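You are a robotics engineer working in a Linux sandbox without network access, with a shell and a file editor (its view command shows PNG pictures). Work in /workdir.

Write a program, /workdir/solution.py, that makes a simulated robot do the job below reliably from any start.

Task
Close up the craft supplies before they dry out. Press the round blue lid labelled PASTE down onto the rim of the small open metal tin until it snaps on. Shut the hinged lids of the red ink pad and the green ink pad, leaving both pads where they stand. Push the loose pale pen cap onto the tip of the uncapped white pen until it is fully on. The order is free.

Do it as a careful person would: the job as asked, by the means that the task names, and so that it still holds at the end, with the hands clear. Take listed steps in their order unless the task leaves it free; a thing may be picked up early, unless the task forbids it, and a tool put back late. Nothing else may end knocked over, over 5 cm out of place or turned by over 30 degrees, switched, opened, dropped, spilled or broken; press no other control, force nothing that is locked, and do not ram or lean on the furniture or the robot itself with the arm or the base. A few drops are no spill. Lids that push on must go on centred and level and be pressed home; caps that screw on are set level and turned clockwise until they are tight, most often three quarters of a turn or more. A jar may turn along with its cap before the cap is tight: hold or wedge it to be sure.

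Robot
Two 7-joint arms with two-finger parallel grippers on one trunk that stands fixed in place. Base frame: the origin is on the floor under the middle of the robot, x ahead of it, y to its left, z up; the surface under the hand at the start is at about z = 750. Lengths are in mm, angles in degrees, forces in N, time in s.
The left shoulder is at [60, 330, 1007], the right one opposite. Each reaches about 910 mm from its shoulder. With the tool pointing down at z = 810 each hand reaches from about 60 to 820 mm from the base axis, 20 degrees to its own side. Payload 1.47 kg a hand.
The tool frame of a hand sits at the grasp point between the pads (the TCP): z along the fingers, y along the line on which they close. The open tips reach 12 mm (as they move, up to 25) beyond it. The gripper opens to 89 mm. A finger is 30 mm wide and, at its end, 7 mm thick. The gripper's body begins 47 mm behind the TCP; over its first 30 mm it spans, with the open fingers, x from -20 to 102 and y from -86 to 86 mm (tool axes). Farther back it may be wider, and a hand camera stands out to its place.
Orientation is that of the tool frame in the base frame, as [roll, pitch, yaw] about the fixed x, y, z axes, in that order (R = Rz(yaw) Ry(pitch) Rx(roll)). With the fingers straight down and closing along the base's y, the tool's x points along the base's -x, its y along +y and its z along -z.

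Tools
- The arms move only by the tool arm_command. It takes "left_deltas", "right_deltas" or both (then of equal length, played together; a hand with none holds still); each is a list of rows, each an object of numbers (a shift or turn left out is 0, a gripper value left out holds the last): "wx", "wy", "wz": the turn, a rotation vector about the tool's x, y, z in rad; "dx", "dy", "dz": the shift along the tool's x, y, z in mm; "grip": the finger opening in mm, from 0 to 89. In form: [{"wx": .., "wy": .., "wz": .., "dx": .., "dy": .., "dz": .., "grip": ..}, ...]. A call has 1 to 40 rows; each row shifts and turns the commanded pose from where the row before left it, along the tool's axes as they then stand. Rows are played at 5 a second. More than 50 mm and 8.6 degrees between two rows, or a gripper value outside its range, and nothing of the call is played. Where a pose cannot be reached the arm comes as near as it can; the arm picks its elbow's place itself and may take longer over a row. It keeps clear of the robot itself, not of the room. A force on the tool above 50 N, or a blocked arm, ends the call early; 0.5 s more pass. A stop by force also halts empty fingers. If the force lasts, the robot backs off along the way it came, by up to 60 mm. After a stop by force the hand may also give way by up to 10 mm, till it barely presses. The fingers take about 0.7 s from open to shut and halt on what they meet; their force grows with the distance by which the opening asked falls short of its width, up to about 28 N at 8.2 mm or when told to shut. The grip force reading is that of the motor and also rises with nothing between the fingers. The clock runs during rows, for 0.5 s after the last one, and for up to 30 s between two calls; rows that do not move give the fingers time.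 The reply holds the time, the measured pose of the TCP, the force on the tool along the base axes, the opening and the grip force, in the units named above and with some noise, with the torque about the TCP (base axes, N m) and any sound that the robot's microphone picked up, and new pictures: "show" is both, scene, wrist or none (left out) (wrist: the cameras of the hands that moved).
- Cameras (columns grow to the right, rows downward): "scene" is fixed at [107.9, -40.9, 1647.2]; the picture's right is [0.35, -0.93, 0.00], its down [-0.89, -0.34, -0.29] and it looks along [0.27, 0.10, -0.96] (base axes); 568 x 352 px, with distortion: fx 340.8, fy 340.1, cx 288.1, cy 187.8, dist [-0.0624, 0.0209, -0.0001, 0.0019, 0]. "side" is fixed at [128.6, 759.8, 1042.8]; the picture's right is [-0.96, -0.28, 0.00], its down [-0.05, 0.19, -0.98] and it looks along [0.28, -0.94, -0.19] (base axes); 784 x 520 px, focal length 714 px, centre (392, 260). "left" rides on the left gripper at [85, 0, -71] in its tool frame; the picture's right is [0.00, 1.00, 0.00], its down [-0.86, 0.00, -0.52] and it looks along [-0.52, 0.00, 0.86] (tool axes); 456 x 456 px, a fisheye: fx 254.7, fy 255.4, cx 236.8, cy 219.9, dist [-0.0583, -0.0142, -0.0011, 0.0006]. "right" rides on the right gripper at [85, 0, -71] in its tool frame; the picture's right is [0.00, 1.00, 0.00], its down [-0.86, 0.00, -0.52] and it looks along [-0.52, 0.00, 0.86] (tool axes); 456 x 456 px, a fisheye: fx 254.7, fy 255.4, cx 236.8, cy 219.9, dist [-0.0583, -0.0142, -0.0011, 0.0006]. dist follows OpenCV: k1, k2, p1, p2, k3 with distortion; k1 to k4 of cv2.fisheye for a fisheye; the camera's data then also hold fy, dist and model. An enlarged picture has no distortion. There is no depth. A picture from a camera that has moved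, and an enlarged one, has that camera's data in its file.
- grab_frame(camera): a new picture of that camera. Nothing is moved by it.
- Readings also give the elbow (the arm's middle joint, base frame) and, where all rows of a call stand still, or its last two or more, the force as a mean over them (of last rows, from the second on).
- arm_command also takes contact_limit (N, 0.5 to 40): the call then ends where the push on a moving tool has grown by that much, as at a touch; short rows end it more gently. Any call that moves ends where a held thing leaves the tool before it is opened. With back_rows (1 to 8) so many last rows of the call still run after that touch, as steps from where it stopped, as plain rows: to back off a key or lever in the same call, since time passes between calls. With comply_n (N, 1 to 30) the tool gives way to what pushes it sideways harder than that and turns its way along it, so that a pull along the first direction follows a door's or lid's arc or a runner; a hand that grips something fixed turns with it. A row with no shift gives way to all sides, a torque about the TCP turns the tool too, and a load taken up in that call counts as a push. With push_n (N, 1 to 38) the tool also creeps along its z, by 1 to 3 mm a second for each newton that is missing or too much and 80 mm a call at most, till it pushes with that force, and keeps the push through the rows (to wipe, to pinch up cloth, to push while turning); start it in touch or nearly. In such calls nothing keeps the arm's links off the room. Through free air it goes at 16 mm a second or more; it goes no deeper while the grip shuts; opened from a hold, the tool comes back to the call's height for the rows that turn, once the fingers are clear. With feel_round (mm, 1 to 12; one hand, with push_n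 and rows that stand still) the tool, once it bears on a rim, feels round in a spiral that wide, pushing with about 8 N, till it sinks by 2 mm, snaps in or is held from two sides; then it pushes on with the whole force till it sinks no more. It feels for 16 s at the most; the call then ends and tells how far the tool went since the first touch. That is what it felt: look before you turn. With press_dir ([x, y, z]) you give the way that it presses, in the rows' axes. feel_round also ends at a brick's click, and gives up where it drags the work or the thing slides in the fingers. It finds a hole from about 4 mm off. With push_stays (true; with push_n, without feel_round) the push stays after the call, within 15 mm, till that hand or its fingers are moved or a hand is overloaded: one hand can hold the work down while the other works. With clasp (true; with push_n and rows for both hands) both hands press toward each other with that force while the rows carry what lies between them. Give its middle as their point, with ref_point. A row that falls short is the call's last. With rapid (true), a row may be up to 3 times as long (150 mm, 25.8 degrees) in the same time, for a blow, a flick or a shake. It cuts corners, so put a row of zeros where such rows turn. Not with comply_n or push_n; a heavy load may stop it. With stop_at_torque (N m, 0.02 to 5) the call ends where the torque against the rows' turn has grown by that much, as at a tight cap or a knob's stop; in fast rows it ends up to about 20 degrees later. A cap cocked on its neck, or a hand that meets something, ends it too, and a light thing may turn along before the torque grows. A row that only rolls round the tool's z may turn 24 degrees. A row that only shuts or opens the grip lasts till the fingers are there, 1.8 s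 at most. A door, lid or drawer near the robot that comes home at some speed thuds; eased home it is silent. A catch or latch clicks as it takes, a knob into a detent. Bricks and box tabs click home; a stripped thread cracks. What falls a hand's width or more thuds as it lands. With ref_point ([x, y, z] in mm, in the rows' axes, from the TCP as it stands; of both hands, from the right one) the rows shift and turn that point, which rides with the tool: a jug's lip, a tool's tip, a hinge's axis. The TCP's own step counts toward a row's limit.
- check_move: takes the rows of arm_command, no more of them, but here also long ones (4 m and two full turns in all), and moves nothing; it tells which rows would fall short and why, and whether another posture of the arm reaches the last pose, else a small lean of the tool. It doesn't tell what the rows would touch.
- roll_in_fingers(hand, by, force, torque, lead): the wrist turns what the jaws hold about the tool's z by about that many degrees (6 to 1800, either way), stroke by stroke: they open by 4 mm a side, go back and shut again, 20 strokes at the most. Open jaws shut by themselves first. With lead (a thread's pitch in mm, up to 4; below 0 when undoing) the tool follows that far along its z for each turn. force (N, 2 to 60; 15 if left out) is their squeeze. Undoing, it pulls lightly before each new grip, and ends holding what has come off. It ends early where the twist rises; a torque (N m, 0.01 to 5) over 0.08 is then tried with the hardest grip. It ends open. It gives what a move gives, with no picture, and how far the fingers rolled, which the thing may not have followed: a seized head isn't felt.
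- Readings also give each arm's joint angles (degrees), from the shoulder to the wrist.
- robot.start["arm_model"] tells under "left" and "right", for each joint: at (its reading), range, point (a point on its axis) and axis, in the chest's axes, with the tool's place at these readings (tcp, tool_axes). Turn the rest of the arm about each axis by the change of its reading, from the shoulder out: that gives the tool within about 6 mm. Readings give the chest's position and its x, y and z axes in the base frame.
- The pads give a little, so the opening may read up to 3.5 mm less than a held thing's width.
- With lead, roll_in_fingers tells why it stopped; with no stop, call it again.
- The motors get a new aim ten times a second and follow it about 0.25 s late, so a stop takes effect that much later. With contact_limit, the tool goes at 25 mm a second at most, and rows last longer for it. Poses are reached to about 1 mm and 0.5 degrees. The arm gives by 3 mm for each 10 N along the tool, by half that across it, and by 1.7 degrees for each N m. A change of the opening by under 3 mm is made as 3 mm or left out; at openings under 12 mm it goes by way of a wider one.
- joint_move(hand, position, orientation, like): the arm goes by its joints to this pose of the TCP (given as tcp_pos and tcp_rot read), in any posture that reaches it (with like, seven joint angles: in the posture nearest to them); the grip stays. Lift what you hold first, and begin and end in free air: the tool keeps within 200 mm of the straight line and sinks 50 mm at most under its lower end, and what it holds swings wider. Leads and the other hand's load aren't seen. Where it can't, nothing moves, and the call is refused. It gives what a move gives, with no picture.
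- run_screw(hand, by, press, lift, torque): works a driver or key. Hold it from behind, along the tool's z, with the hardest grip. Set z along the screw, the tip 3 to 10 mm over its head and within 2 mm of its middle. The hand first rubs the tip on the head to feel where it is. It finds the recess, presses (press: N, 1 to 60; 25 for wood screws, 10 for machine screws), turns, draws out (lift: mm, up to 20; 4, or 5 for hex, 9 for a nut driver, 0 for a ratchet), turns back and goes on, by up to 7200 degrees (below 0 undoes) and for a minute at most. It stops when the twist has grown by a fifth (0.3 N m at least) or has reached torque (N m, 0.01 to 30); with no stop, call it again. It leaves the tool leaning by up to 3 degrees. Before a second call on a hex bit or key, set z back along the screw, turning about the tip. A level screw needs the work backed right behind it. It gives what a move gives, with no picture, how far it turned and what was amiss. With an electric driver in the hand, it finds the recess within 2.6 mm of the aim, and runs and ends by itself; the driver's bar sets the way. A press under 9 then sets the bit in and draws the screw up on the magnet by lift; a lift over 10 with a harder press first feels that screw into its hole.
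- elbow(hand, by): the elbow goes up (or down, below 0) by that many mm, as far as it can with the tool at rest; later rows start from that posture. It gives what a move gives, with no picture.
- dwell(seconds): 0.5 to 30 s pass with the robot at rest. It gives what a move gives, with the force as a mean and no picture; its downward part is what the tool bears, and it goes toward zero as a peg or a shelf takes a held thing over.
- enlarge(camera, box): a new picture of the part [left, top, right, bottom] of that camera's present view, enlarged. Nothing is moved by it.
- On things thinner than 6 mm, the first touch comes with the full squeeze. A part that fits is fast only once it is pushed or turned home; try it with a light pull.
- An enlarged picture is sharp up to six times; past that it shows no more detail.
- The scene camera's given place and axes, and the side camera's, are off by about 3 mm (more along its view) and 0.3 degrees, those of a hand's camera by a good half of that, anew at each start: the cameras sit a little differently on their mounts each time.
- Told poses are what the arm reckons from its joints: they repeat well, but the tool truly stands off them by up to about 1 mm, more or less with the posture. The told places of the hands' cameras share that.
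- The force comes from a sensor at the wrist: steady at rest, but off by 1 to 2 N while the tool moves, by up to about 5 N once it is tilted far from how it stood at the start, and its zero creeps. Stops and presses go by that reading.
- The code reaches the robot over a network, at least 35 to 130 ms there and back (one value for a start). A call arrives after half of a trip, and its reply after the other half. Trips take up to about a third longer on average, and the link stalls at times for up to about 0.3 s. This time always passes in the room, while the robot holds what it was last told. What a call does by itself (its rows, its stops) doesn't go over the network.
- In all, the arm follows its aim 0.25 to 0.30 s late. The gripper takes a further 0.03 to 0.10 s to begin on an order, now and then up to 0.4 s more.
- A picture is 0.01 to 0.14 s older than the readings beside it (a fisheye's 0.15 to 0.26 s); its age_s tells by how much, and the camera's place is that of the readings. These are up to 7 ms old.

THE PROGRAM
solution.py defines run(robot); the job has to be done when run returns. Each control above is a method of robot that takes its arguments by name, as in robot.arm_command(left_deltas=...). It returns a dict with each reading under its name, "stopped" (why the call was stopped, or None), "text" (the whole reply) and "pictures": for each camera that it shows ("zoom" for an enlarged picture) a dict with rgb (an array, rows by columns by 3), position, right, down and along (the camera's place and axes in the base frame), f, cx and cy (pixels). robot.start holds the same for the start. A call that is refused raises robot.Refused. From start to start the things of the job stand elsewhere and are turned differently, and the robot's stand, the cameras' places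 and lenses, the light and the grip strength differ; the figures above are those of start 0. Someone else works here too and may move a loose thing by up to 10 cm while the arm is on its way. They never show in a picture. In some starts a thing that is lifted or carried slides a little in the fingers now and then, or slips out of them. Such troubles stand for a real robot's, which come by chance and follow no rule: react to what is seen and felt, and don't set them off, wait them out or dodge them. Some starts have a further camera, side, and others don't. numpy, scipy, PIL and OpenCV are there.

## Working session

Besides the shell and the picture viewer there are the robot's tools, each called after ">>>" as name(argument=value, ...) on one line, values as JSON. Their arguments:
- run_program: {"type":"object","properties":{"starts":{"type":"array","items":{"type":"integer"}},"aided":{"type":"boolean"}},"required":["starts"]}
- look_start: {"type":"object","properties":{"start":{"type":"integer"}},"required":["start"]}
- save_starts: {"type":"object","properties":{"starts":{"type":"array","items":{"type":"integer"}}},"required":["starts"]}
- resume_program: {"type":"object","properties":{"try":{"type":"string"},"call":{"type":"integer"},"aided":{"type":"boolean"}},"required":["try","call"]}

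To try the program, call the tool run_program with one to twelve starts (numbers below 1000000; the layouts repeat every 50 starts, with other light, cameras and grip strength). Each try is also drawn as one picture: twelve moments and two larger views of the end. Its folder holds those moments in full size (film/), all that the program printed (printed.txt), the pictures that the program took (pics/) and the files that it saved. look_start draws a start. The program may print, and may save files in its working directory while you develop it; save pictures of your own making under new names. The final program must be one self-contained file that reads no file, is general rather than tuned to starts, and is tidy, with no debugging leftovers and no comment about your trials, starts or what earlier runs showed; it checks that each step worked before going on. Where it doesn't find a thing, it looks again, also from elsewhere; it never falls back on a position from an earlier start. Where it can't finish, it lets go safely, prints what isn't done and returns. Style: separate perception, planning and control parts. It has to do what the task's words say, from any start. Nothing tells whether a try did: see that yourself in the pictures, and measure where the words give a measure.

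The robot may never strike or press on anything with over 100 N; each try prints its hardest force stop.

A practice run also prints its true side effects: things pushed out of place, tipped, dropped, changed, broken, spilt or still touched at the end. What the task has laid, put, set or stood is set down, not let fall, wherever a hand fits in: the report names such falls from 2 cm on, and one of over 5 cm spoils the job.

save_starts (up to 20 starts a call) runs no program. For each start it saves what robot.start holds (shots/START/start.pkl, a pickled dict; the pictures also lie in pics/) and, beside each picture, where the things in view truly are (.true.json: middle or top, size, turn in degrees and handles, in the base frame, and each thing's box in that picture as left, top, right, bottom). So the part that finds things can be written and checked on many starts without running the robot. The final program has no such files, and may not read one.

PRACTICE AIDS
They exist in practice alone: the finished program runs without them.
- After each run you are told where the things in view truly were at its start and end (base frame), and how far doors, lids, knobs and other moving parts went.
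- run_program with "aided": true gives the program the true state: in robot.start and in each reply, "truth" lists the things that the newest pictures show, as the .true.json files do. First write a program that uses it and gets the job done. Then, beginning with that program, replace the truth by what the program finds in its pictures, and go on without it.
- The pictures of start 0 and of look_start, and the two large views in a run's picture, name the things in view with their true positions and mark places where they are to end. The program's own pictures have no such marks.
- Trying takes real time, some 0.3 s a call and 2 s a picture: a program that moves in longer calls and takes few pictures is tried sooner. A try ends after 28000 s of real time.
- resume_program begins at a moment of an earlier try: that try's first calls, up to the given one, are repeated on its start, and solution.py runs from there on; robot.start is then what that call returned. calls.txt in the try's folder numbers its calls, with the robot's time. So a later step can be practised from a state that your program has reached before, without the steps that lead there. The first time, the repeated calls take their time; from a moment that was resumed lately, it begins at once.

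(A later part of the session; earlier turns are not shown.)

```bash
cd /workdir && cat src/a_head.py && cat src/d_control.py
```

```text
"""Close the paste tin, shut both ink pads and cap the pen.

Lengths are in mm, angles in degrees and forces in N, all in the base frame unless
said otherwise.  A hand's "yaw" is the heading from its camera toward its fingers.
"""
import re
from dataclasses import dataclass, replace
from functools import lru_cache

import cv2
import numpy as np
from scipy import ndimage, optimize
from scipy.spatial.transform import Rotation

# The robot
TABLE = 750.0
SIDE = {"left": 1, "right": -1}
CAMERA_MOUNT = np.array([85.0, 0.0, -71.0])
CAMERA_AXES = np.array([[0, 1, 0], [-0.8559, 0, -0.5171], [-0.5171, 0, 0.8559]]).T
OPEN = 89.0

# The things
PADS = ("red pad", "green pad")
PAD_DEPTH, PAD_WIDTH, PAD_HINGE_HEIGHT, PAD_LID_THICKNESS = 60.0, 84.0, 9.0, 7.5
TIN_RIM, TIN_HEIGHT = 29.0, 22.0        # radius and height of the tin's rim
LID_RADIUS, LID_HEIGHT = 34.0, 9.0
PEN_HALF, CAP_HALF, CAP_RADIUS = 67.0, 25.0, 4.8
PEN_RING = 59.0                         # from the dark ring near the pen's tail to its middle
CAP_NECK, CAP_HOME = 16.0, 44.0         # overlap where the pen's neck enters the cap, and at the snap

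UP = np.array([0.0, 0.0, 1.0])


@dataclass(frozen=True)
class Place:
    """Where a thing was seen.

    The yaw points to a pad's hinge, the pen's tip or the cap's mouth.
    """
    centre: np.ndarray
    yaw: float = 0.0
    score: float = 0.0
    opening: float = 0.0                # pads: angle of the hinged lid
    normal: tuple = (0.0, 0.0, 1.0)     # tin lid: its axis
    overlap: float = 0.0                # pen: how far the cap is over its tip
    clip: float = 0.0                   # cap: 1 with its clip on the left, -1 on the right

    def along(self, distance, left=0.0):
        return self.centre + distance * heading(self.yaw) + left * heading(self.yaw + 90)


def heading(yaw):
    return np.array([np.cos(np.radians(yaw)), np.sin(np.radians(yaw)), 0.0])


def bearing(vector):
    return float(np.degrees(np.arctan2(vector[1], vector[0])))


def wrap(angle):
    return (angle + 180.0) % 360.0 - 180.0


def at_height(point, z):
    return np.array([point[0], point[1], z], float)


def gap(a, b):
    """Distance between two points as seen from above."""
    return float(np.hypot(a[0] - b[0], a[1] - b[1]))


def turn(*degrees):
    """Rotation matrix of a rotation vector."""
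    return Rotation.from_rotvec(np.radians(degrees)).as_matrix()


def tool_down(yaw):
    return turn(0, 0, yaw) @ np.diag([-1.0, 1.0, -1.0])


def tip_reach(opening):
    """How far the finger tips stand beyond the TCP: they swing on links."""
    return np.sqrt(52.3 ** 2 - (opening / 2 - 10) ** 2) - 27.3


# --------------------------------------------------------------------------------------
# Control
# --------------------------------------------------------------------------------------

SHIFT_KEYS, SPIN_KEYS = ("dx", "dy", "dz"), ("wx", "wy", "wz")
OUT_OF_REACH = "out of reach"


def row(shift=(0, 0, 0), spin=(0, 0, 0)):
    return dict(zip(SHIFT_KEYS + SPIN_KEYS, map(float, (*shift, *spin))))


class Setback(Exception):
    """Something went otherwise than planned; the step starts over from a fresh look."""


class NoWay(Setback):
    """An arm can't take a pose: it is too far, or the other arm is in the way."""


def cut_short(what, stopped):
    """The setback for a move that ended early."""
    return (NoWay if stopped == OUT_OF_REACH else Setback)(f"{what}: {stopped}")


class Rig:
    """The robot's controls, its latest readings and what it has heard."""

    def __init__(self, robot):
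        self.robot = robot
        self.readings = robot.start
        self.sounds = []

    def call(self, control, **arguments):
        try:
            reply = getattr(self.robot, control)(**arguments)
        except self.robot.Refused as refusal:
            raise NoWay(str(refusal)) from refusal
        if "left_tcp_pos" in reply:
            self.readings = reply
        self.sounds += re.findall(r"heard: (.*)", reply["text"])
        return reply

    def heard_latch(self):
        return any("snap" in sound or "click" in sound for sound in self.sounds)


class Hand:
    """One arm with its gripper and camera; the aim is the pose that it was last told."""

    def __init__(self, rig, name):
        self.rig = rig
        self.name = name
        self.aim, self.aim_axes = self.position, self.axes
        self.mount = None
        self.holding = None
        self.parked = False

    def reading(self, key):
        return np.array(self.rig.readings[f"{self.name}_{key}"], float)

    @property
    def position(self):
        return self.reading("tcp_pos")

    @property
    def axes(self):
        return Rotation.from_euler("xyz", self.reading("tcp_rot"), degrees=True).as_matrix()

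    @property
    def yaw(self):
        return bearing(-self.aim_axes[:, 0])

    @property
    def force(self):
        return self.reading("force")

    @property
    def opening(self):
        return float(self.reading("grip_width"))

    @property
    def clearance(self):
        """Height of the finger tips over the table."""
        return self.position[2] - tip_reach(self.opening) - TABLE

    def play(self, rows, **options):
        """Play rows and keep track of the aim; returns why they were cut short, or None."""
        self.parked = False
        for first in range(0, len(rows), 40):
            batch, path = rows[first:first + 40], []
            reply = self.rig.call("arm_command", **{f"{self.name}_deltas": batch}, **options)
            shifts, spins = (np.array([[step.get(key, 0.0) for key in keys] for step in batch])
                             for keys in (SHIFT_KEYS, SPIN_KEYS))
            for shift, spin in zip(shifts, spins):
                path += list(np.linspace(self.aim, self.aim + self.aim_axes @ shift, 50))
                self.aim, self.aim_axes = path[-1], self.aim_axes @ turn(*np.degrees(spin))
            if "on the row's line" in reply["text"] and not spins.any():
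                self.aim = min(path, key=lambda point: np.linalg.norm(point - self.position))
                return reply["stopped"]
            if reply["stopped"] or OUT_OF_REACH in reply["text"]:
                self.aim, self.aim_axes = self.position, self.axes
                return reply["stopped"] or OUT_OF_REACH
        return None

    def go(self, *points, axes=None, step=40.0, **options):
        """Aim through some points, turned to the axes by the first; returns why it stopped, or None."""
        position, present, rows = self.aim, self.aim_axes, []
        spin = Rotation.from_matrix(np.eye(3) if axes is None else present.T @ axes).as_rotvec()
        for point in points:
            length, angle = np.linalg.norm(point - position), np.degrees(np.linalg.norm(spin))
            count = int(max(length / step, angle / 8)) + 1
            for _ in range(count):
                rows.append(row(present.T @ (point - position) / count, spin / count))
                present = present @ Rotation.from_rotvec(spin / count).as_matrix()
            position, spin = point, np.zeros(3)
        return self.play(rows + [row()], **options)

    def move(self, *points, **options):
        """Go through some points in free air and come to rest at the last."""
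        stopped = self.go(*points, **options)
        if stopped or np.linalg.norm(self.position - points[-1]) > 5:
            self.aim = self.position
            raise cut_short(f"the {self.name} hand didn't get through", stopped or OUT_OF_REACH)

    def shift(self, vector, step=10.0, **options):
        return self.go(self.aim + vector, step=step, **options)

    def pivot(self, point, axes, shift=0.0):
        """Turn to the axes about a point of the tool, which meanwhile shifts."""
        return self.go(self.aim + (self.aim_axes - axes) @ point + shift, axes=axes, step=2)

    def rise(self, z, step=30.0):
        for _ in range(3):
            if self.aim[2] > z - 2 or not self.go(at_height(self.aim, z), step=step):
                return

    def grip(self, opening):
        if abs(self.opening - opening) > 1.5:
            self.play([{"grip": float(opening)}])

    def squeeze(self, width):
        """Shut the fingers on a thing, slowly where they meet it, so that it doesn't roll and jam."""
        self.play([{"grip": float(opening)} for opening in (*np.arange(width + 8.5, width - 8, -3), 0)])

    def turn_to(self, yaw, step=20.0):
        """Roll to a yaw on the spot, the way round that the wrist allows."""
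        roll = self.reading("joint angles")[6]
        angle = min(wrap(yaw - self.yaw) + np.array([0, 360, -360]),
                    key=lambda a: abs(a) + 100 * max(0, abs(roll + SIDE[self.name] * a) - 185))
        count = int(abs(angle) / step) + 1
        rows = [row(spin=(0, 0, -np.radians(angle) / count))] * count
        if abs(angle) > 6 and self.play(rows + [row()]):
            raise Setback(f"the {self.name} hand was stopped while turning")

    def swing(self, point, yaw):
        """Go by the joints to a downward pose, with the elbow up."""
        axes, self.parked = tool_down(yaw), False
        orientation = Rotation.from_matrix(axes).as_euler("xyz", degrees=True)
        stopped = self.rig.call(
            "joint_move", hand=self.name, position=point.tolist(), orientation=orientation.tolist(),
            like=[float(angle) for angle in posture(self.name, point, yaw)])["stopped"]
        if stopped or np.linalg.norm(self.position - point) > 5:
            self.aim, self.aim_axes = self.position, self.axes
            raise cut_short(f"the {self.name} arm didn't get through", stopped or OUT_OF_REACH)
        self.aim, self.aim_axes = point, axes

    def travel(self, point, yaw):
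        """Bring the empty hand to a downward pose, high over the things if it is far."""
        if gap(point, self.aim) > 120 or abs(wrap(yaw - self.yaw)) > 25:
            self.lift_clear()
            self.swing(overhead(self.name, point), yaw)
            if np.allclose(self.aim, point):
                return
        else:
            self.rise(min(point[2], TABLE + 110))
        above = at_height(point, max(point[2], min(self.aim[2], TABLE + 100)))
        self.move(above, point, axes=tool_down(yaw))

    def lift_clear(self):
        """Rise to the travelling height, and away from the other hand if that is near."""
        if self.aim[2] < TRAVEL_HEIGHT - 5:
            self.rise(TABLE + 100)
            apart = at_height(self.aim - self.rig.readings[f"{other(self.name)}_tcp_pos"], 0)
            away = apart * max(0, 220 / np.linalg.norm(apart) - 1)
            self.move(overhead(self.name, self.aim + away), step=45)

    def park(self):
        if not self.parked:
            self.travel(np.array([380.0, 400.0 * SIDE[self.name], 960.0]), 180 + 20 * SIDE[self.name])
            self.parked = True

    def touch_down(self, expected):
        """Sink until something bears the tool; returns the TCP's height there, or None."""
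        free = self.force
        for z, step, limit in [(expected + 7, 5.0, 4.0)] + 3 * [(expected - 6, 1.2, 2.5)]:
            if self.aim[2] > z + 1 and self.go(at_height(self.aim, z), step=step, contact_limit=limit):
                touch = self.position[2]
                self.shift(-1.5 * UP)
                if (self.force - free)[2] > 1 or self.position[2] > touch - 0.4:
                    return touch
        return None

    def press(self, free):
        """From a touch, press harder step by step until a latch is heard; returns the push.

        The hand gives way sideways, so that the thing isn't dragged, and ends clear of it.
        """
        start = self.aim
        for _ in range(40):
            load, latched = self.force - free, self.rig.heard_latch()
            if load[2] > 41 or self.position[2] < start[2] - 25:
                break
            if self.shift(0.4 * at_height(load, 0) - 1.5 * UP) or latched:
                break
        push = (self.force - free)[2]
        self.go(start + 2 * UP, start + 12 * UP, step=5)
        return push

    def picture(self, points):
        """An enlarged picture of the hand's camera that holds these points, given in tool axes."""
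        lens = self.rig.robot.start["pictures"][self.name]
        rays = (points - CAMERA_MOUNT) @ CAMERA_AXES
        rays[:, 2] = np.maximum(rays[:, 2], 1.0)
        matrix = np.array([[lens["f"], 0, lens["cx"]], [0, lens["fy"], lens["cy"]], [0, 0, 1]])
        pixels = cv2.fisheye.distortPoints((rays[:, :2] / rays[:, 2:])[:, None], matrix,
                                           np.array(lens["dist"], float))[:, 0]
        pixels = pixels.clip(0, np.array(lens["rgb"].shape[1::-1]) - 1)
        box = [int(value) for value in (*pixels.min(axis=0), *pixels.max(axis=0))]
        return self.rig.call("enlarge", camera=self.name, box=box)["pictures"]["zoom"]

    def calibrate(self):
        """Find where the camera sits from its picture of the open fingers."""
        if self.mount is None and self.opening > OPEN - 2:
            picture = self.picture(np.array([(20, 60, 15), (20, -60, 15), (-20, 0, -25)], float))
            view = View(picture, np.zeros(3), np.eye(3), CAMERA_MOUNT, self.opening)
            self.mount = fit_camera_mount(view, self.opening)

    def view(self, centre, half_length, half_width):
        """A view of the surroundings of a point from where the hand stands."""
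        self.calibrate()
        spread = np.array([(1, 0, 0), (-1, 0, 0), (0, 1, 0), (0, -1, 0)]) * (half_length, half_width, 0)
        picture = self.picture((centre - self.position) @ self.axes + spread)
        mount = CAMERA_MOUNT if self.mount is None else self.mount
        return View(picture, self.position, self.axes, mount, self.opening)


class Capper:
    """One hand slides the cap along the table onto the pen, whose tail rests against the other."""

    def __init__(self, worker, helper, pen):
        self.worker, self.helper, self.pen = worker, helper, pen
        self.ahead = -heading(pen.yaw)
        self.free = helper.force
        self.neck = CAP_NECK

    @property
    def load(self):
        return (self.helper.force - self.free) @ self.ahead

    @property
    def overlap(self):
        lip = self.worker.position + self.worker.axes @ CAP_LIP
        return PEN_HALF + BACKSTOP - (self.helper.position - lip) @ self.ahead

    def check(self, stopped):
        if stopped or self.worker.opening < 5:
            raise cut_short("the cap couldn't be pushed on", stopped or "it has left the fingers")

    def advance(self, step, load, overlap):
        """Push on step by step until the load or the overlap is reached, or the cap snaps."""
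        while self.load < load and self.overlap < overlap and not self.worker.rig.heard_latch():
            self.check(self.worker.shift(step * self.ahead, step=2))

    def thread(self):
        """Get the pen's neck into the cap's mouth, which is barely wider.

        In the dipped cap the pen hangs by its tip, centred and a little too high.
        Its neck slips in as the cap is levelled under a light push.
        """
        for _ in range(5):
            self.check(self.worker.pivot(CAP_LIP, cap_axes(self.pen, CAP_DIP)))
            self.advance(3, 1.5, CAP_NECK - 5)
            self.advance(1.5, 1.5, CAP_NECK + 14)
            self.neck = self.overlap
            if not CAP_NECK - 9 < self.neck < CAP_NECK + 14:
                raise Setback("the pen's tip has missed the cap's mouth")
            self.check(self.worker.pivot(CAP_LIP, cap_axes(self.pen, 0), 3 * self.ahead))
            self.advance(2, 4.5, self.neck + 5)
            if self.overlap > self.neck + 4:
                return
            self.check(self.worker.shift(-(self.load + 3) * self.ahead, step=3))
        raise Setback("the pen's neck doesn't enter the cap")

    def push_home(self):
        """Push until the cap snaps, and a little beyond; returns the push."""
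        self.advance(3, 36, self.neck + CAP_HOME - CAP_NECK + 12)
        if self.worker.rig.heard_latch():
            self.worker.shift(2 * self.ahead)
        return self.load

    def relax(self):
        """Take the push off, so that nothing springs when the fingers open."""
        ends = (self.worker.position, self.helper.position + 6 * self.ahead)
        for hand, end in zip((self.worker, self.helper), ends):
            hand.go(at_height(end, hand.aim[2]), step=4)


class Eyes:
    """Keeps track of where the things are, and moves the hands to look for them."""

    def __init__(self, hands):
        self.hands = hands
        self.places = {}
        self.leads = {name: [] for name in SEEN_AT}
        self.clutter = np.ones(MAP.shape[:2], bool)
        self.capped_yaw = None

    def take(self, hand):
        """A hand to work with, the other one being out of its way."""
        self.hands[other(hand)].park()
        return self.hands[hand]

    def look(self, point, look, *viewpoint):
        """A view of a point, by the given hands and yaws if they reach; or None."""
        choice = easiest_look(point, look, *viewpoint) or easiest_look(point, look)
        if choice is None:
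            return None
        hand = self.take(choice[0])
        hand.travel(look_position(point, choice[1], look), choice[1])
        hand.grip(OPEN)
        return hand.view(point, *look[2:])

    def survey(self, names, aside=False):
        """Look over the whole table for some things, and map what else lies on it."""
        nearest, leads = np.full(MAP.shape[:2], np.inf), {name: [] for name in names}
        for x, y in SURVEY_TILES:
            hand = "left" if y > 0 or (y == 0 and aside) else "right"
            tile = np.array([x - 30.0 * aside, y, TABLE])
            view = self.look(tile, WIDE_LOOK, [hand], [-90 * SIDE[hand] if aside else 180])
            for name in names:
                leads[name] += spot(view, name, tile + SEEN_AT[name] * UP, 190)
            clutter, seen = find_clutter(view, MAP, MAP_STEP)
            distance = np.where(seen, off_line(MAP, tile, tile), np.inf)
            self.clutter = np.where(distance < nearest, clutter, self.clutter)
            nearest = np.minimum(nearest, distance)
        for name in sorted(names, key=lambda name: name == "cap"):
            self.leads[name] = self.ranked(name, leads[name])
            if self.leads[name] and name not in self.places:
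                self.note(name, self.leads[name].pop(0))
        for name, place in self.places.items():
            self.note(name, place)

    def ranked(self, name, leads):
        """The best few distinct leads that are in reach."""
        kept = []
        for lead in sorted(leads, key=lambda lead: -lead.score):
            if (easiest_hand(lead.centre) and not self.is_the_pen(name, lead)
                    and all(gap(lead.centre, better.centre) > 30 for better in kept)):
                kept.append(lead)
        return kept[:3]

    def is_the_pen(self, name, place):
        """Whether what looks like the cap is a stretch of the pen's barrel."""
        pen = self.places.get("pen")
        return name == "cap" and pen is not None and covers("pen", pen, place.centre, 3)

    def note(self, name, place):
        self.places[name] = place
        if name in BODY:
            self.clutter &= ~covers(name, place, MAP, 26 if name == "tin" else 16)

    def layout(self, *without):
        return Layout(self.clutter, {name: place for name, place in self.places.items()
                                     if name not in without})

    def guesses(self, name):
        """Where to look for a thing: where it was, then around there, then everywhere."""
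        if name in self.places:
            last = self.places[name]
            yield last
            around = at_height(last.centre, TABLE + SEEN_AT[name])
            view = self.look(around, WIDE_LOOK)
            if view:
                yield from self.ranked(name, spot(view, name, around, 170))[:2]
        yield from self.leads[name]
        for aside in (False, True):
            self.survey([name], aside)
            yield from [self.places[name]] * (name in self.places) + self.leads[name]

    def locate(self, name, viewpoint=lambda place: ()):
        """Find a thing and measure it from close by.

        viewpoint(place) gives the hands and yaws from which a thing there is to be seen.
        """
        for guess in self.guesses(name):
            for _ in range(4):
                middle = guess.along(CAP_HALF - guess.overlap / 2) if guess.overlap else guess.centre
                view = self.look(middle, CLOSE_LOOK[name], *viewpoint(guess))
                found = view and measure(view, name, middle, self.capped_yaw)
                if not found or self.is_the_pen(name, found):
                    break
                self.note(name, found)
                swung = name in ("pen", "cap") and abs(wrap(found.yaw - guess.yaw)) > 20
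                if gap(found.centre, guess.centre) < 20 and not swung:
                    return found
                guess = found
        raise Setback(f"the {name} wasn't found")
```

```bash
cd /workdir && cat src/c_planning.py && cat dev/wrap.py && cat dev/e36.py
```

```text
# --------------------------------------------------------------------------------------
# Planning
# --------------------------------------------------------------------------------------

MAP_STEP = 2.0
MAP = level_grid(np.array([500.0, 0.0, TABLE]), 0, 350, 460, MAP_STEP)
CLUTTER_HEIGHT = 25.0
OPEN_PAD_HEIGHT = PAD_HINGE_HEIGHT + PAD_DEPTH + 3
PAD_AJAR = 20.0                         # a pad's lid beyond this angle has to be folded over
BODY = {                                # the loose things: half length, radius, height
    "tin": (0, LID_RADIUS, TIN_HEIGHT + 5), "lid": (0, LID_RADIUS, LID_HEIGHT),
    "pen": (PEN_HALF, 5, 10), "cap": (CAP_HALF - 5, 7, 12)}
CLOSE_LOOK = {                          # camera height, its lean, half length, half width
    "red pad": (240, 3, 75, 75), "green pad": (240, 3, 75, 75), "tin": (170, 12, 55, 55),
    "lid": (170, 22, 55, 55), "cap": (165, 27, 42, 35), "pen": (215, 18, 92, 35)}
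WIDE_LOOK = (380, 18, 180, 180)
SURVEY_TILES = [(x, y) for y in (-250, 0, 250) for x in (360, 600)]
TRAVEL_HEIGHT = 930.0
CAP_HOLD = 33.0                         # from the cap's mouth to the TCP that holds it
CAP_LIP = np.array([-CAP_HOLD, 0.0, 26.0])      # the lower lip of its mouth, in tool axes
CAP_DIP = 13.0                          # how steeply its mouth points down to take the pen's neck
BACKSTOP = PEN_HALF + 15.0              # from the pen's middle to the TCP that backs it


def shoulder(hand):
    return np.array([60.0, 330.0 * SIDE[hand], 1007.0])


def other(hand):
    return "left" if hand == "right" else "right"


def wrist_roll(hand, point, yaw):
    """The last joint's angle with the tool down and the elbow up."""
    return wrap(SIDE[hand] * (yaw - bearing(point - shoulder(hand))) - 180)


def posture(hand, point, yaw):
    """Joint angles near those of the elbow-up posture for a downward pose."""
    radius = gap(point, shoulder(hand))
    bends = [np.interp(radius, (300, 500, 700), angles)
             for angles in ((-32, 8, 60), (152, 114, 35), (60, 58, 88))]
    return [-SIDE[hand] * bearing(point - shoulder(hand)), bends[0], 0.0, bends[1], 0.0, bends[2],
            np.clip(wrist_roll(hand, point, yaw), -170, 170)]


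def strain(hand, point, yaw=None):
    """How awkward a downward pose is for an arm; infinite where it is out of reach."""
    radius = gap(point, shoulder(hand))
    stretch = np.hypot(radius - 76, point[2] - 760)
    across = -SIDE[hand] * point[1]
    if stretch > 643 or radius < 240 or across > 220:
        return np.inf
    roll = 0 if yaw is None else abs(wrist_roll(hand, point, yaw))
    return (stretch / 50 + max(0, stretch - 580) / 2 + max(0, 340 - radius) / 2
            + max(0, across - 140) / 4 + roll / 20 + max(0, roll - 140) / 2)


def overhead(hand, point):
    """The point of the travelling height from which a hand comes down to a point."""
    offset = at_height(point - shoulder(hand), 0)
    radius = np.linalg.norm(offset)
    return at_height(shoulder(hand) + offset * np.clip(radius, 300, 640) / radius,
                     max(point[2], TRAVEL_HEIGHT))


def look_position(point, yaw, look):
    height, lean = look[:2]
    camera = point + height * (UP - np.tan(np.radians(lean)) * heading(yaw))
    return camera - tool_down(yaw) @ CAMERA_MOUNT


def easiest_look(point, look, hands=tuple(SIDE), yaws=range(-180, 180, 30)):
    """The hand and yaw that look at a point with the least strain, or None."""
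    cost, hand, yaw = min((strain(hand, look_position(point, yaw, look), yaw), hand, yaw)
                          for hand in hands for yaw in yaws)
    return (hand, yaw) if np.isfinite(cost) else None


def easiest_hand(*points):
    """The hand that reaches all these points on the table with the least strain, or None."""
    cost, hand = min((sum(strain(hand, at_height(point, TABLE + 45)) for point in points), hand)
                     for hand in SIDE)
    return hand if np.isfinite(cost) else None


def off_line(points, start, end):
    """Distances of points from a line piece, as seen from above."""
    line, offsets = (end - start)[:2], (points - start)[..., :2]
    share = np.clip(offsets @ line / max(line @ line, 1e-6), 0, 1)
    return np.linalg.norm(offsets - share[..., None] * line, axis=-1)


def covers(name, place, points, margin=0.0):
    half, radius, _ = BODY[name]
    extra = 2 * CAP_HALF - place.overlap if place.overlap else 0
    return off_line(points, place.along(-half), place.along(half + extra)) < radius + margin


@lru_cache(maxsize=None)
def footprint(*boxes):
    """Points that fill some boxes, each given as (from, to, half width) along a yaw."""
    return np.array([(along, across) for start, end, half in boxes
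                     for along in np.linspace(start, end, int((end - start) / 7) + 2)
                     for across in np.linspace(-half, half, int(half / 3.5) + 1)])


class Layout:
    """What stands where on the table, as a map of heights."""

    def __init__(self, clutter, places):
        self.heights = clutter * CLUTTER_HEIGHT
        for name, place in places.items():
            if name in BODY:
                self.heights = np.maximum(self.heights, covers(name, place, MAP) * BODY[name][2])
            elif place.opening > PAD_AJAR:
                self.heights[off_line(MAP, place.centre, place.centre) < 65] = OPEN_PAD_HEIGHT
        self.room = ndimage.distance_transform_edt(self.heights == 0) * MAP_STEP

    def clearance(self, centre, yaw, boxes):
        points = centre + footprint(*boxes) @ [heading(yaw), heading(yaw + 90)]
        cells = ((points - MAP[0, 0]) / MAP_STEP).round().astype(int)
        return self.room[cells[:, 1].clip(0, len(MAP) - 1), cells[:, 0].clip(0, MAP.shape[1] - 1)].min()

    def highest(self, start, end, radius):
        return self.heights[off_line(MAP, start, end) < radius].max(initial=0.0)


def lid_yaw_cost(layout, hand, centre, look, yaw):
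    """Low where the open fingers have room beside the lid and the arm is at ease."""
    room = layout.clearance(centre, yaw + 90, ((-60, -42, 15), (42, 60, 15)))
    return (4 * max(0, 14 - room) + strain(hand, at_height(centre, TABLE + 45), yaw)
            + min(strain(hand, look_position(centre, yaw, look), yaw), 500) / 2)


def lid_grip_yaw(layout, hand, centre):
    return min(range(-180, 180, 10),
               key=lambda yaw: lid_yaw_cost(layout, hand, centre, CLOSE_LOOK["lid"], yaw))


def lid_carry_yaw(layout, hand, start, tin, look):
    """The yaw for laying the lid on the tin.

    While the camera looks at the tin the lid waits beside it: over bare table, not past the edge.
    """
    def cost(yaw):
        wait = look_position(tin.centre, yaw, look)
        room = layout.clearance(wait, yaw, ((0, 0, 0),))
        return (lid_yaw_cost(layout, hand, tin.centre, look, yaw) + strain(hand, start, yaw)
                + max(0, 60 - room) + gap(start, wait) / 5)

    return min(range(-180, 180, 10), key=cost)


def capping_hand(pen):
    """The hand on the side to which the pen points brings the cap."""
    return "left" if heading(pen.yaw)[1] > 0 else "right"


def cap_axes(pen, dip):
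    """Tool axes that point the held cap's mouth at the pen, and downward by the dip."""
    return tool_down(pen.yaw + 180) @ turn(0, dip, 0)


def suits_capping(layout, pen, margin, slant):
    """Whether both hands can work on the pen where it lies.

    The pen has to point sideways by the slant at least, or one arm is in the other's way.
    """
    worker = capping_hand(pen)
    start = PEN_HALF + 6 + CAP_HOLD
    hands = ((-BACKSTOP - 24, -PEN_HALF, 13), (-PEN_HALF, 40, 4), (40, start + 17, 21))
    return (abs(heading(pen.yaw)[1]) >= np.sin(np.radians(slant))
            and layout.clearance(pen.centre, pen.yaw, hands) >= margin
            and strain(worker, at_height(pen.along(start), TABLE + 45), pen.yaw + 180) < 60
            and strain(other(worker), at_height(pen.along(-BACKSTOP), TABLE + 45), pen.yaw) < 60)


def nearest_place(place, turns, suits):
    """The suitable place that takes the least shifting and turning, or None."""
    shifts = level_grid(np.zeros(3), 0, 200, 200, 10).reshape(-1, 3)
    costs = np.linalg.norm(shifts, axis=1)[:, None] + 1.2 * np.abs(turns)[None, :]
    for shift, angle in zip(*np.unravel_index(np.argsort(costs, axis=None), costs.shape)):
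        site = replace(place, centre=place.centre + shifts[shift], yaw=wrap(place.yaw + turns[angle]))
        if suits(site):
            return site
    return None


def pen_site(layout, pen, slant):
    """The nearest place at which the pen can be laid down and capped."""
    def suits(site):
        return (suits_capping(layout, site, 12, slant) and easiest_hand(pen.centre, site.centre)
                and layout.clearance(site.centre, site.yaw, ((-15, 15, 24),)) >= 6)

    return nearest_place(pen, np.r_[np.arange(-24, 25, 8), np.arange(-150, 151, 60)], suits)


def free_place(layout, name, place, hands):
    """The nearest bare place for a held thing that the given hands all reach."""
    box = (-36, 36, 58) if name == "lid" else (-BODY[name][0] - 10, BODY[name][0] + 10, 24)

    def suits(site):
        return (layout.clearance(site.centre, site.yaw, (box,)) >= 6
                and all(strain(hand, at_height(site.centre, TABLE + 45)) < 25 for hand in hands))

    return nearest_place(place, np.array([0]), suits)


def pad_sweep(pad):
    """TCP points that bring the fingers behind a pad's lid and fold it nearly shut."""
    def tcp(behind, above):
        """From the place of the fingers' leading corner, counted from the hinge."""
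        return at_height(pad.along(PAD_DEPTH / 2 + behind + 15), TABLE + PAD_HINGE_HEIGHT + above + 24)

    def on_lid(angle, radius=48.0, off=PAD_LID_THICKNESS + 2):
        sine, cosine = np.sin(np.radians(angle)), np.cos(np.radians(angle))
        return off * sine - radius * cosine, off * cosine + radius * sine

    edge = on_lid(pad.opening, PAD_DEPTH)
    angles = [angle for angle in (85, 70, 50, 30, 15) if angle < pad.opening + 20]
    first = (max(edge[0], 0) + 16, 38) if pad.opening > 65 else on_lid(angles[0] + 10)
    return [tcp(first[0], PAD_DEPTH + 20), tcp(*first)] + [tcp(*on_lid(angle)) for angle in angles]


def lid_is_seated(lid, tin, max_tilt):
    """Whether the lid sits level over the tin's rim."""
    return (gap(lid.centre, tin.centre) < 4 and tilt(lid.normal) < max_tilt
            and TIN_HEIGHT < lid.centre[2] - TABLE < TIN_HEIGHT + LID_HEIGHT - 2.5)


def tilt(normal):
    return float(np.degrees(np.arccos(np.clip(normal[2], -1, 1))))



# ---- development logging
import builtins as _b
_logf=open('log.txt','w',buffering=1)
def print(*a,file=None,**k):
    _b.print(*a,file=_logf,**k)
    if str(a[0]).startswith(('While','END','Not done','Everything')): _b.print(*a,**k)
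_mv=Hand.move
def move(self,*p,**k):
    _mv(self,*p,**k)
    e=np.linalg.norm(self.position-self.aim); a=np.degrees(np.linalg.norm(Rotation.from_matrix(self.axes.T@self.aim_axes).as_rotvec()))
    if e>1.5 or a>1: print('   AIMOFF',(self.position-self.aim).round(1),round(a,1))
Hand.move=move
import pickle as _pk, time as _t, sys as _sys, traceback as _tb
_call=Rig.call; _log={'n':0,'truth':{}}
def _who():
    f=_sys._getframe(2); names=[]
    while f and len(names)<9:
        n=f.f_code.co_name
        if n not in ('play','go','shift','move','<lambda>','attempt','run','call','_logged','picture'): names.append(n)
        if n=='attempt': break
        f=f.f_back
    return '<'.join(names[:4])
def _logged(self,control,**a):
    _log['n']+=1
    try: r=_call(self,control,**a)
    except Setback as e:
        print('#%d REFUSED'%_log['n'],control,str(e)[:300]); raise
    for t in r.get('truth',[]) or []:
        if isinstance(t,dict): _log['truth'][t['name']]=t
    if 'left_tcp_pos' in r:
        h=a.get('hand') or ('left' if 'left_deltas' in a else 'right'); H=Hand(self,h)
        extra=[l for l in r['text'].split('\n') if l and not l.startswith(('left_','right_','chest','clock','truth','right joints','left joints'))]
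        e=' | '.join(extra); e='CONTACT' if 'changed by as much' in e and 'heard' not in e else e.replace("the force on the tool changed by as much as was asked; the commanded pose now lies on the row's line, as far along as the tool got",'CONTACT')
        o=Hand(self,other(h))
        print('#%d %.0fs %s %-34s %s y%.1f F%s w%.1f%s%s %s'%(_log['n'],r['clock'],h[0].upper(),_who(),H.position.tolist(),H.yaw,H.force.tolist(),H.opening,' q%s'%H.reading('joint angles').round().astype(int).tolist() if control=='joint_move' else '',' oF%s'%o.force.tolist() if o.position[2]<800 else '',e[:260]))
    return r
Rig.call=_logged
_V=View.__init__
def _vinit(self,picture,*a):
    _V(self,picture,*a); self.n=_log['n']; _pk.dump((picture,*a),open('v%03d.pkl'%self.n,'wb'))
View.__init__=_vinit
_TN={'tin':'paste tin','lid':'paste tin lid','pen':'white pen','cap':'white pen cap','red pad':'red ink pad','green pad':'green ink pad'}
def _show(p): return p and '%s y%.1f s%.2f o%.0f ov%.0f n%s'%(p.centre.round(1).tolist(),p.yaw,p.score,p.opening,p.overlap,np.degrees(p.normal[:2]).round(1).tolist())
def _tr(name):
    t=_log['truth'].get(_TN[name]); return ' T%s y%s t%s'%(t['centre'],t.get('yaw'),t.get('tilt')) if t else ''
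_m=measure
def measure(view,name,expected,*a):
    p=_m(view,name,expected,*a); print('   v%03d MEASURE'%view.n,name,expected.round().tolist(),'->',_show(p),_tr(name)); return p
_ml=measure_lid
def measure_lid(view,guess):
    p=_ml(view,guess)
    if _sys._getframe(1).f_code.co_name=='centre_lid': print('   v%03d HELD'%view.n,guess.centre.round(1).tolist(),_show(p),_tr('lid'))
    return p
_rk=Eyes.ranked
def _ranked(self,name,leads):
    k=_rk(self,name,leads); print('   LEADS',name,[(p.centre[:2].round().tolist(),round(p.score,2)) for p in k]); return k
Eyes.ranked=_ranked
_fc=fit_camera_mount
def fit_camera_mount(v,o):
    m=_fc(v,o); print('   MOUNT',m); return m
_run=run
def run(robot):
    t=_t.time()
    try: _run(robot)
    except Exception: _tb.print_exc(file=_sys.stdout); _tb.print_exc(file=_logf)
    print('END real %.0fs calls %d'%(_t.time()-t,_log['n']))

# ---- experiment: tin elsewhere once the lid is in hand; lid falls on the near side; a refusal
def _run(robot):
    job=Job(robot); eyes=job.eyes
    rng=np.random.default_rng(int(abs(robot.start['left_tcp_pos'][0])*10+abs(robot.start['right_tcp_pos'][2])*1000))
    job.attempt("looking", lambda: eyes.survey(list(SEEN_AT)))
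    ok=[job.attempt(n, lambda: job.shut_pad(n)) for n in PADS]
    global lid_carry_yaw
    _ly=lid_carry_yaw; _pl=Job.put_lid_on
    def moved(self,lid):
        global lid_carry_yaw
        Job.put_lid_on=_pl
        tin=eyes.places['tin']; (name,),_=self.lid_viewpoint(lid)
        y=_ly(eyes.layout('lid','tin'),name,at_height(lid.centre,771),tin,(102,2))+180
        y=min((y,y+90,y-90),key=lambda y: strain(name,at_height(tin.centre,795),y)+strain(name,at_height(lid.centre,795),y)+strain(name,at_height(tin.centre-80*heading(y),795),y))
        eyes.places['tin']=replace(tin,centre=tin.centre-rng.uniform(60,90)*heading(y))
        def once(*a):
            global lid_carry_yaw
            lid_carry_yaw=_ly; return y
        lid_carry_yaw=once
        print('END belief',tin.centre.round(),'->',eyes.places['tin'].centre.round())
        return _pl(self,lid)
    Job.put_lid_on=moved
    offs=[float(o) for o in rng.choice([12,18,26,34,45,58],2,replace=False)]
    _cl=Job.centre_lid
    def drop(self,hand,tin):
        off=offs.pop()
        if not offs: Job.centre_lid=_cl
        hand.move(hand.aim+off*heading(hand.yaw),step=10)
        hand.grip(OPEN); print('END dropped lid at',off)
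        self.check_hold(hand)
    Job.centre_lid=drop
    _bp=Job.back_pen
    def refuse(self,*a):
        Job.back_pen=_bp; raise NoWay('experiment')
    Job.back_pen=refuse
    ok+=[job.attempt('tin',job.close_tin),job.attempt('pen',job.cap_pen)]
    for h in job.hands.values(): job.attempt('park',h.park)
    print('END ok',ok)
```

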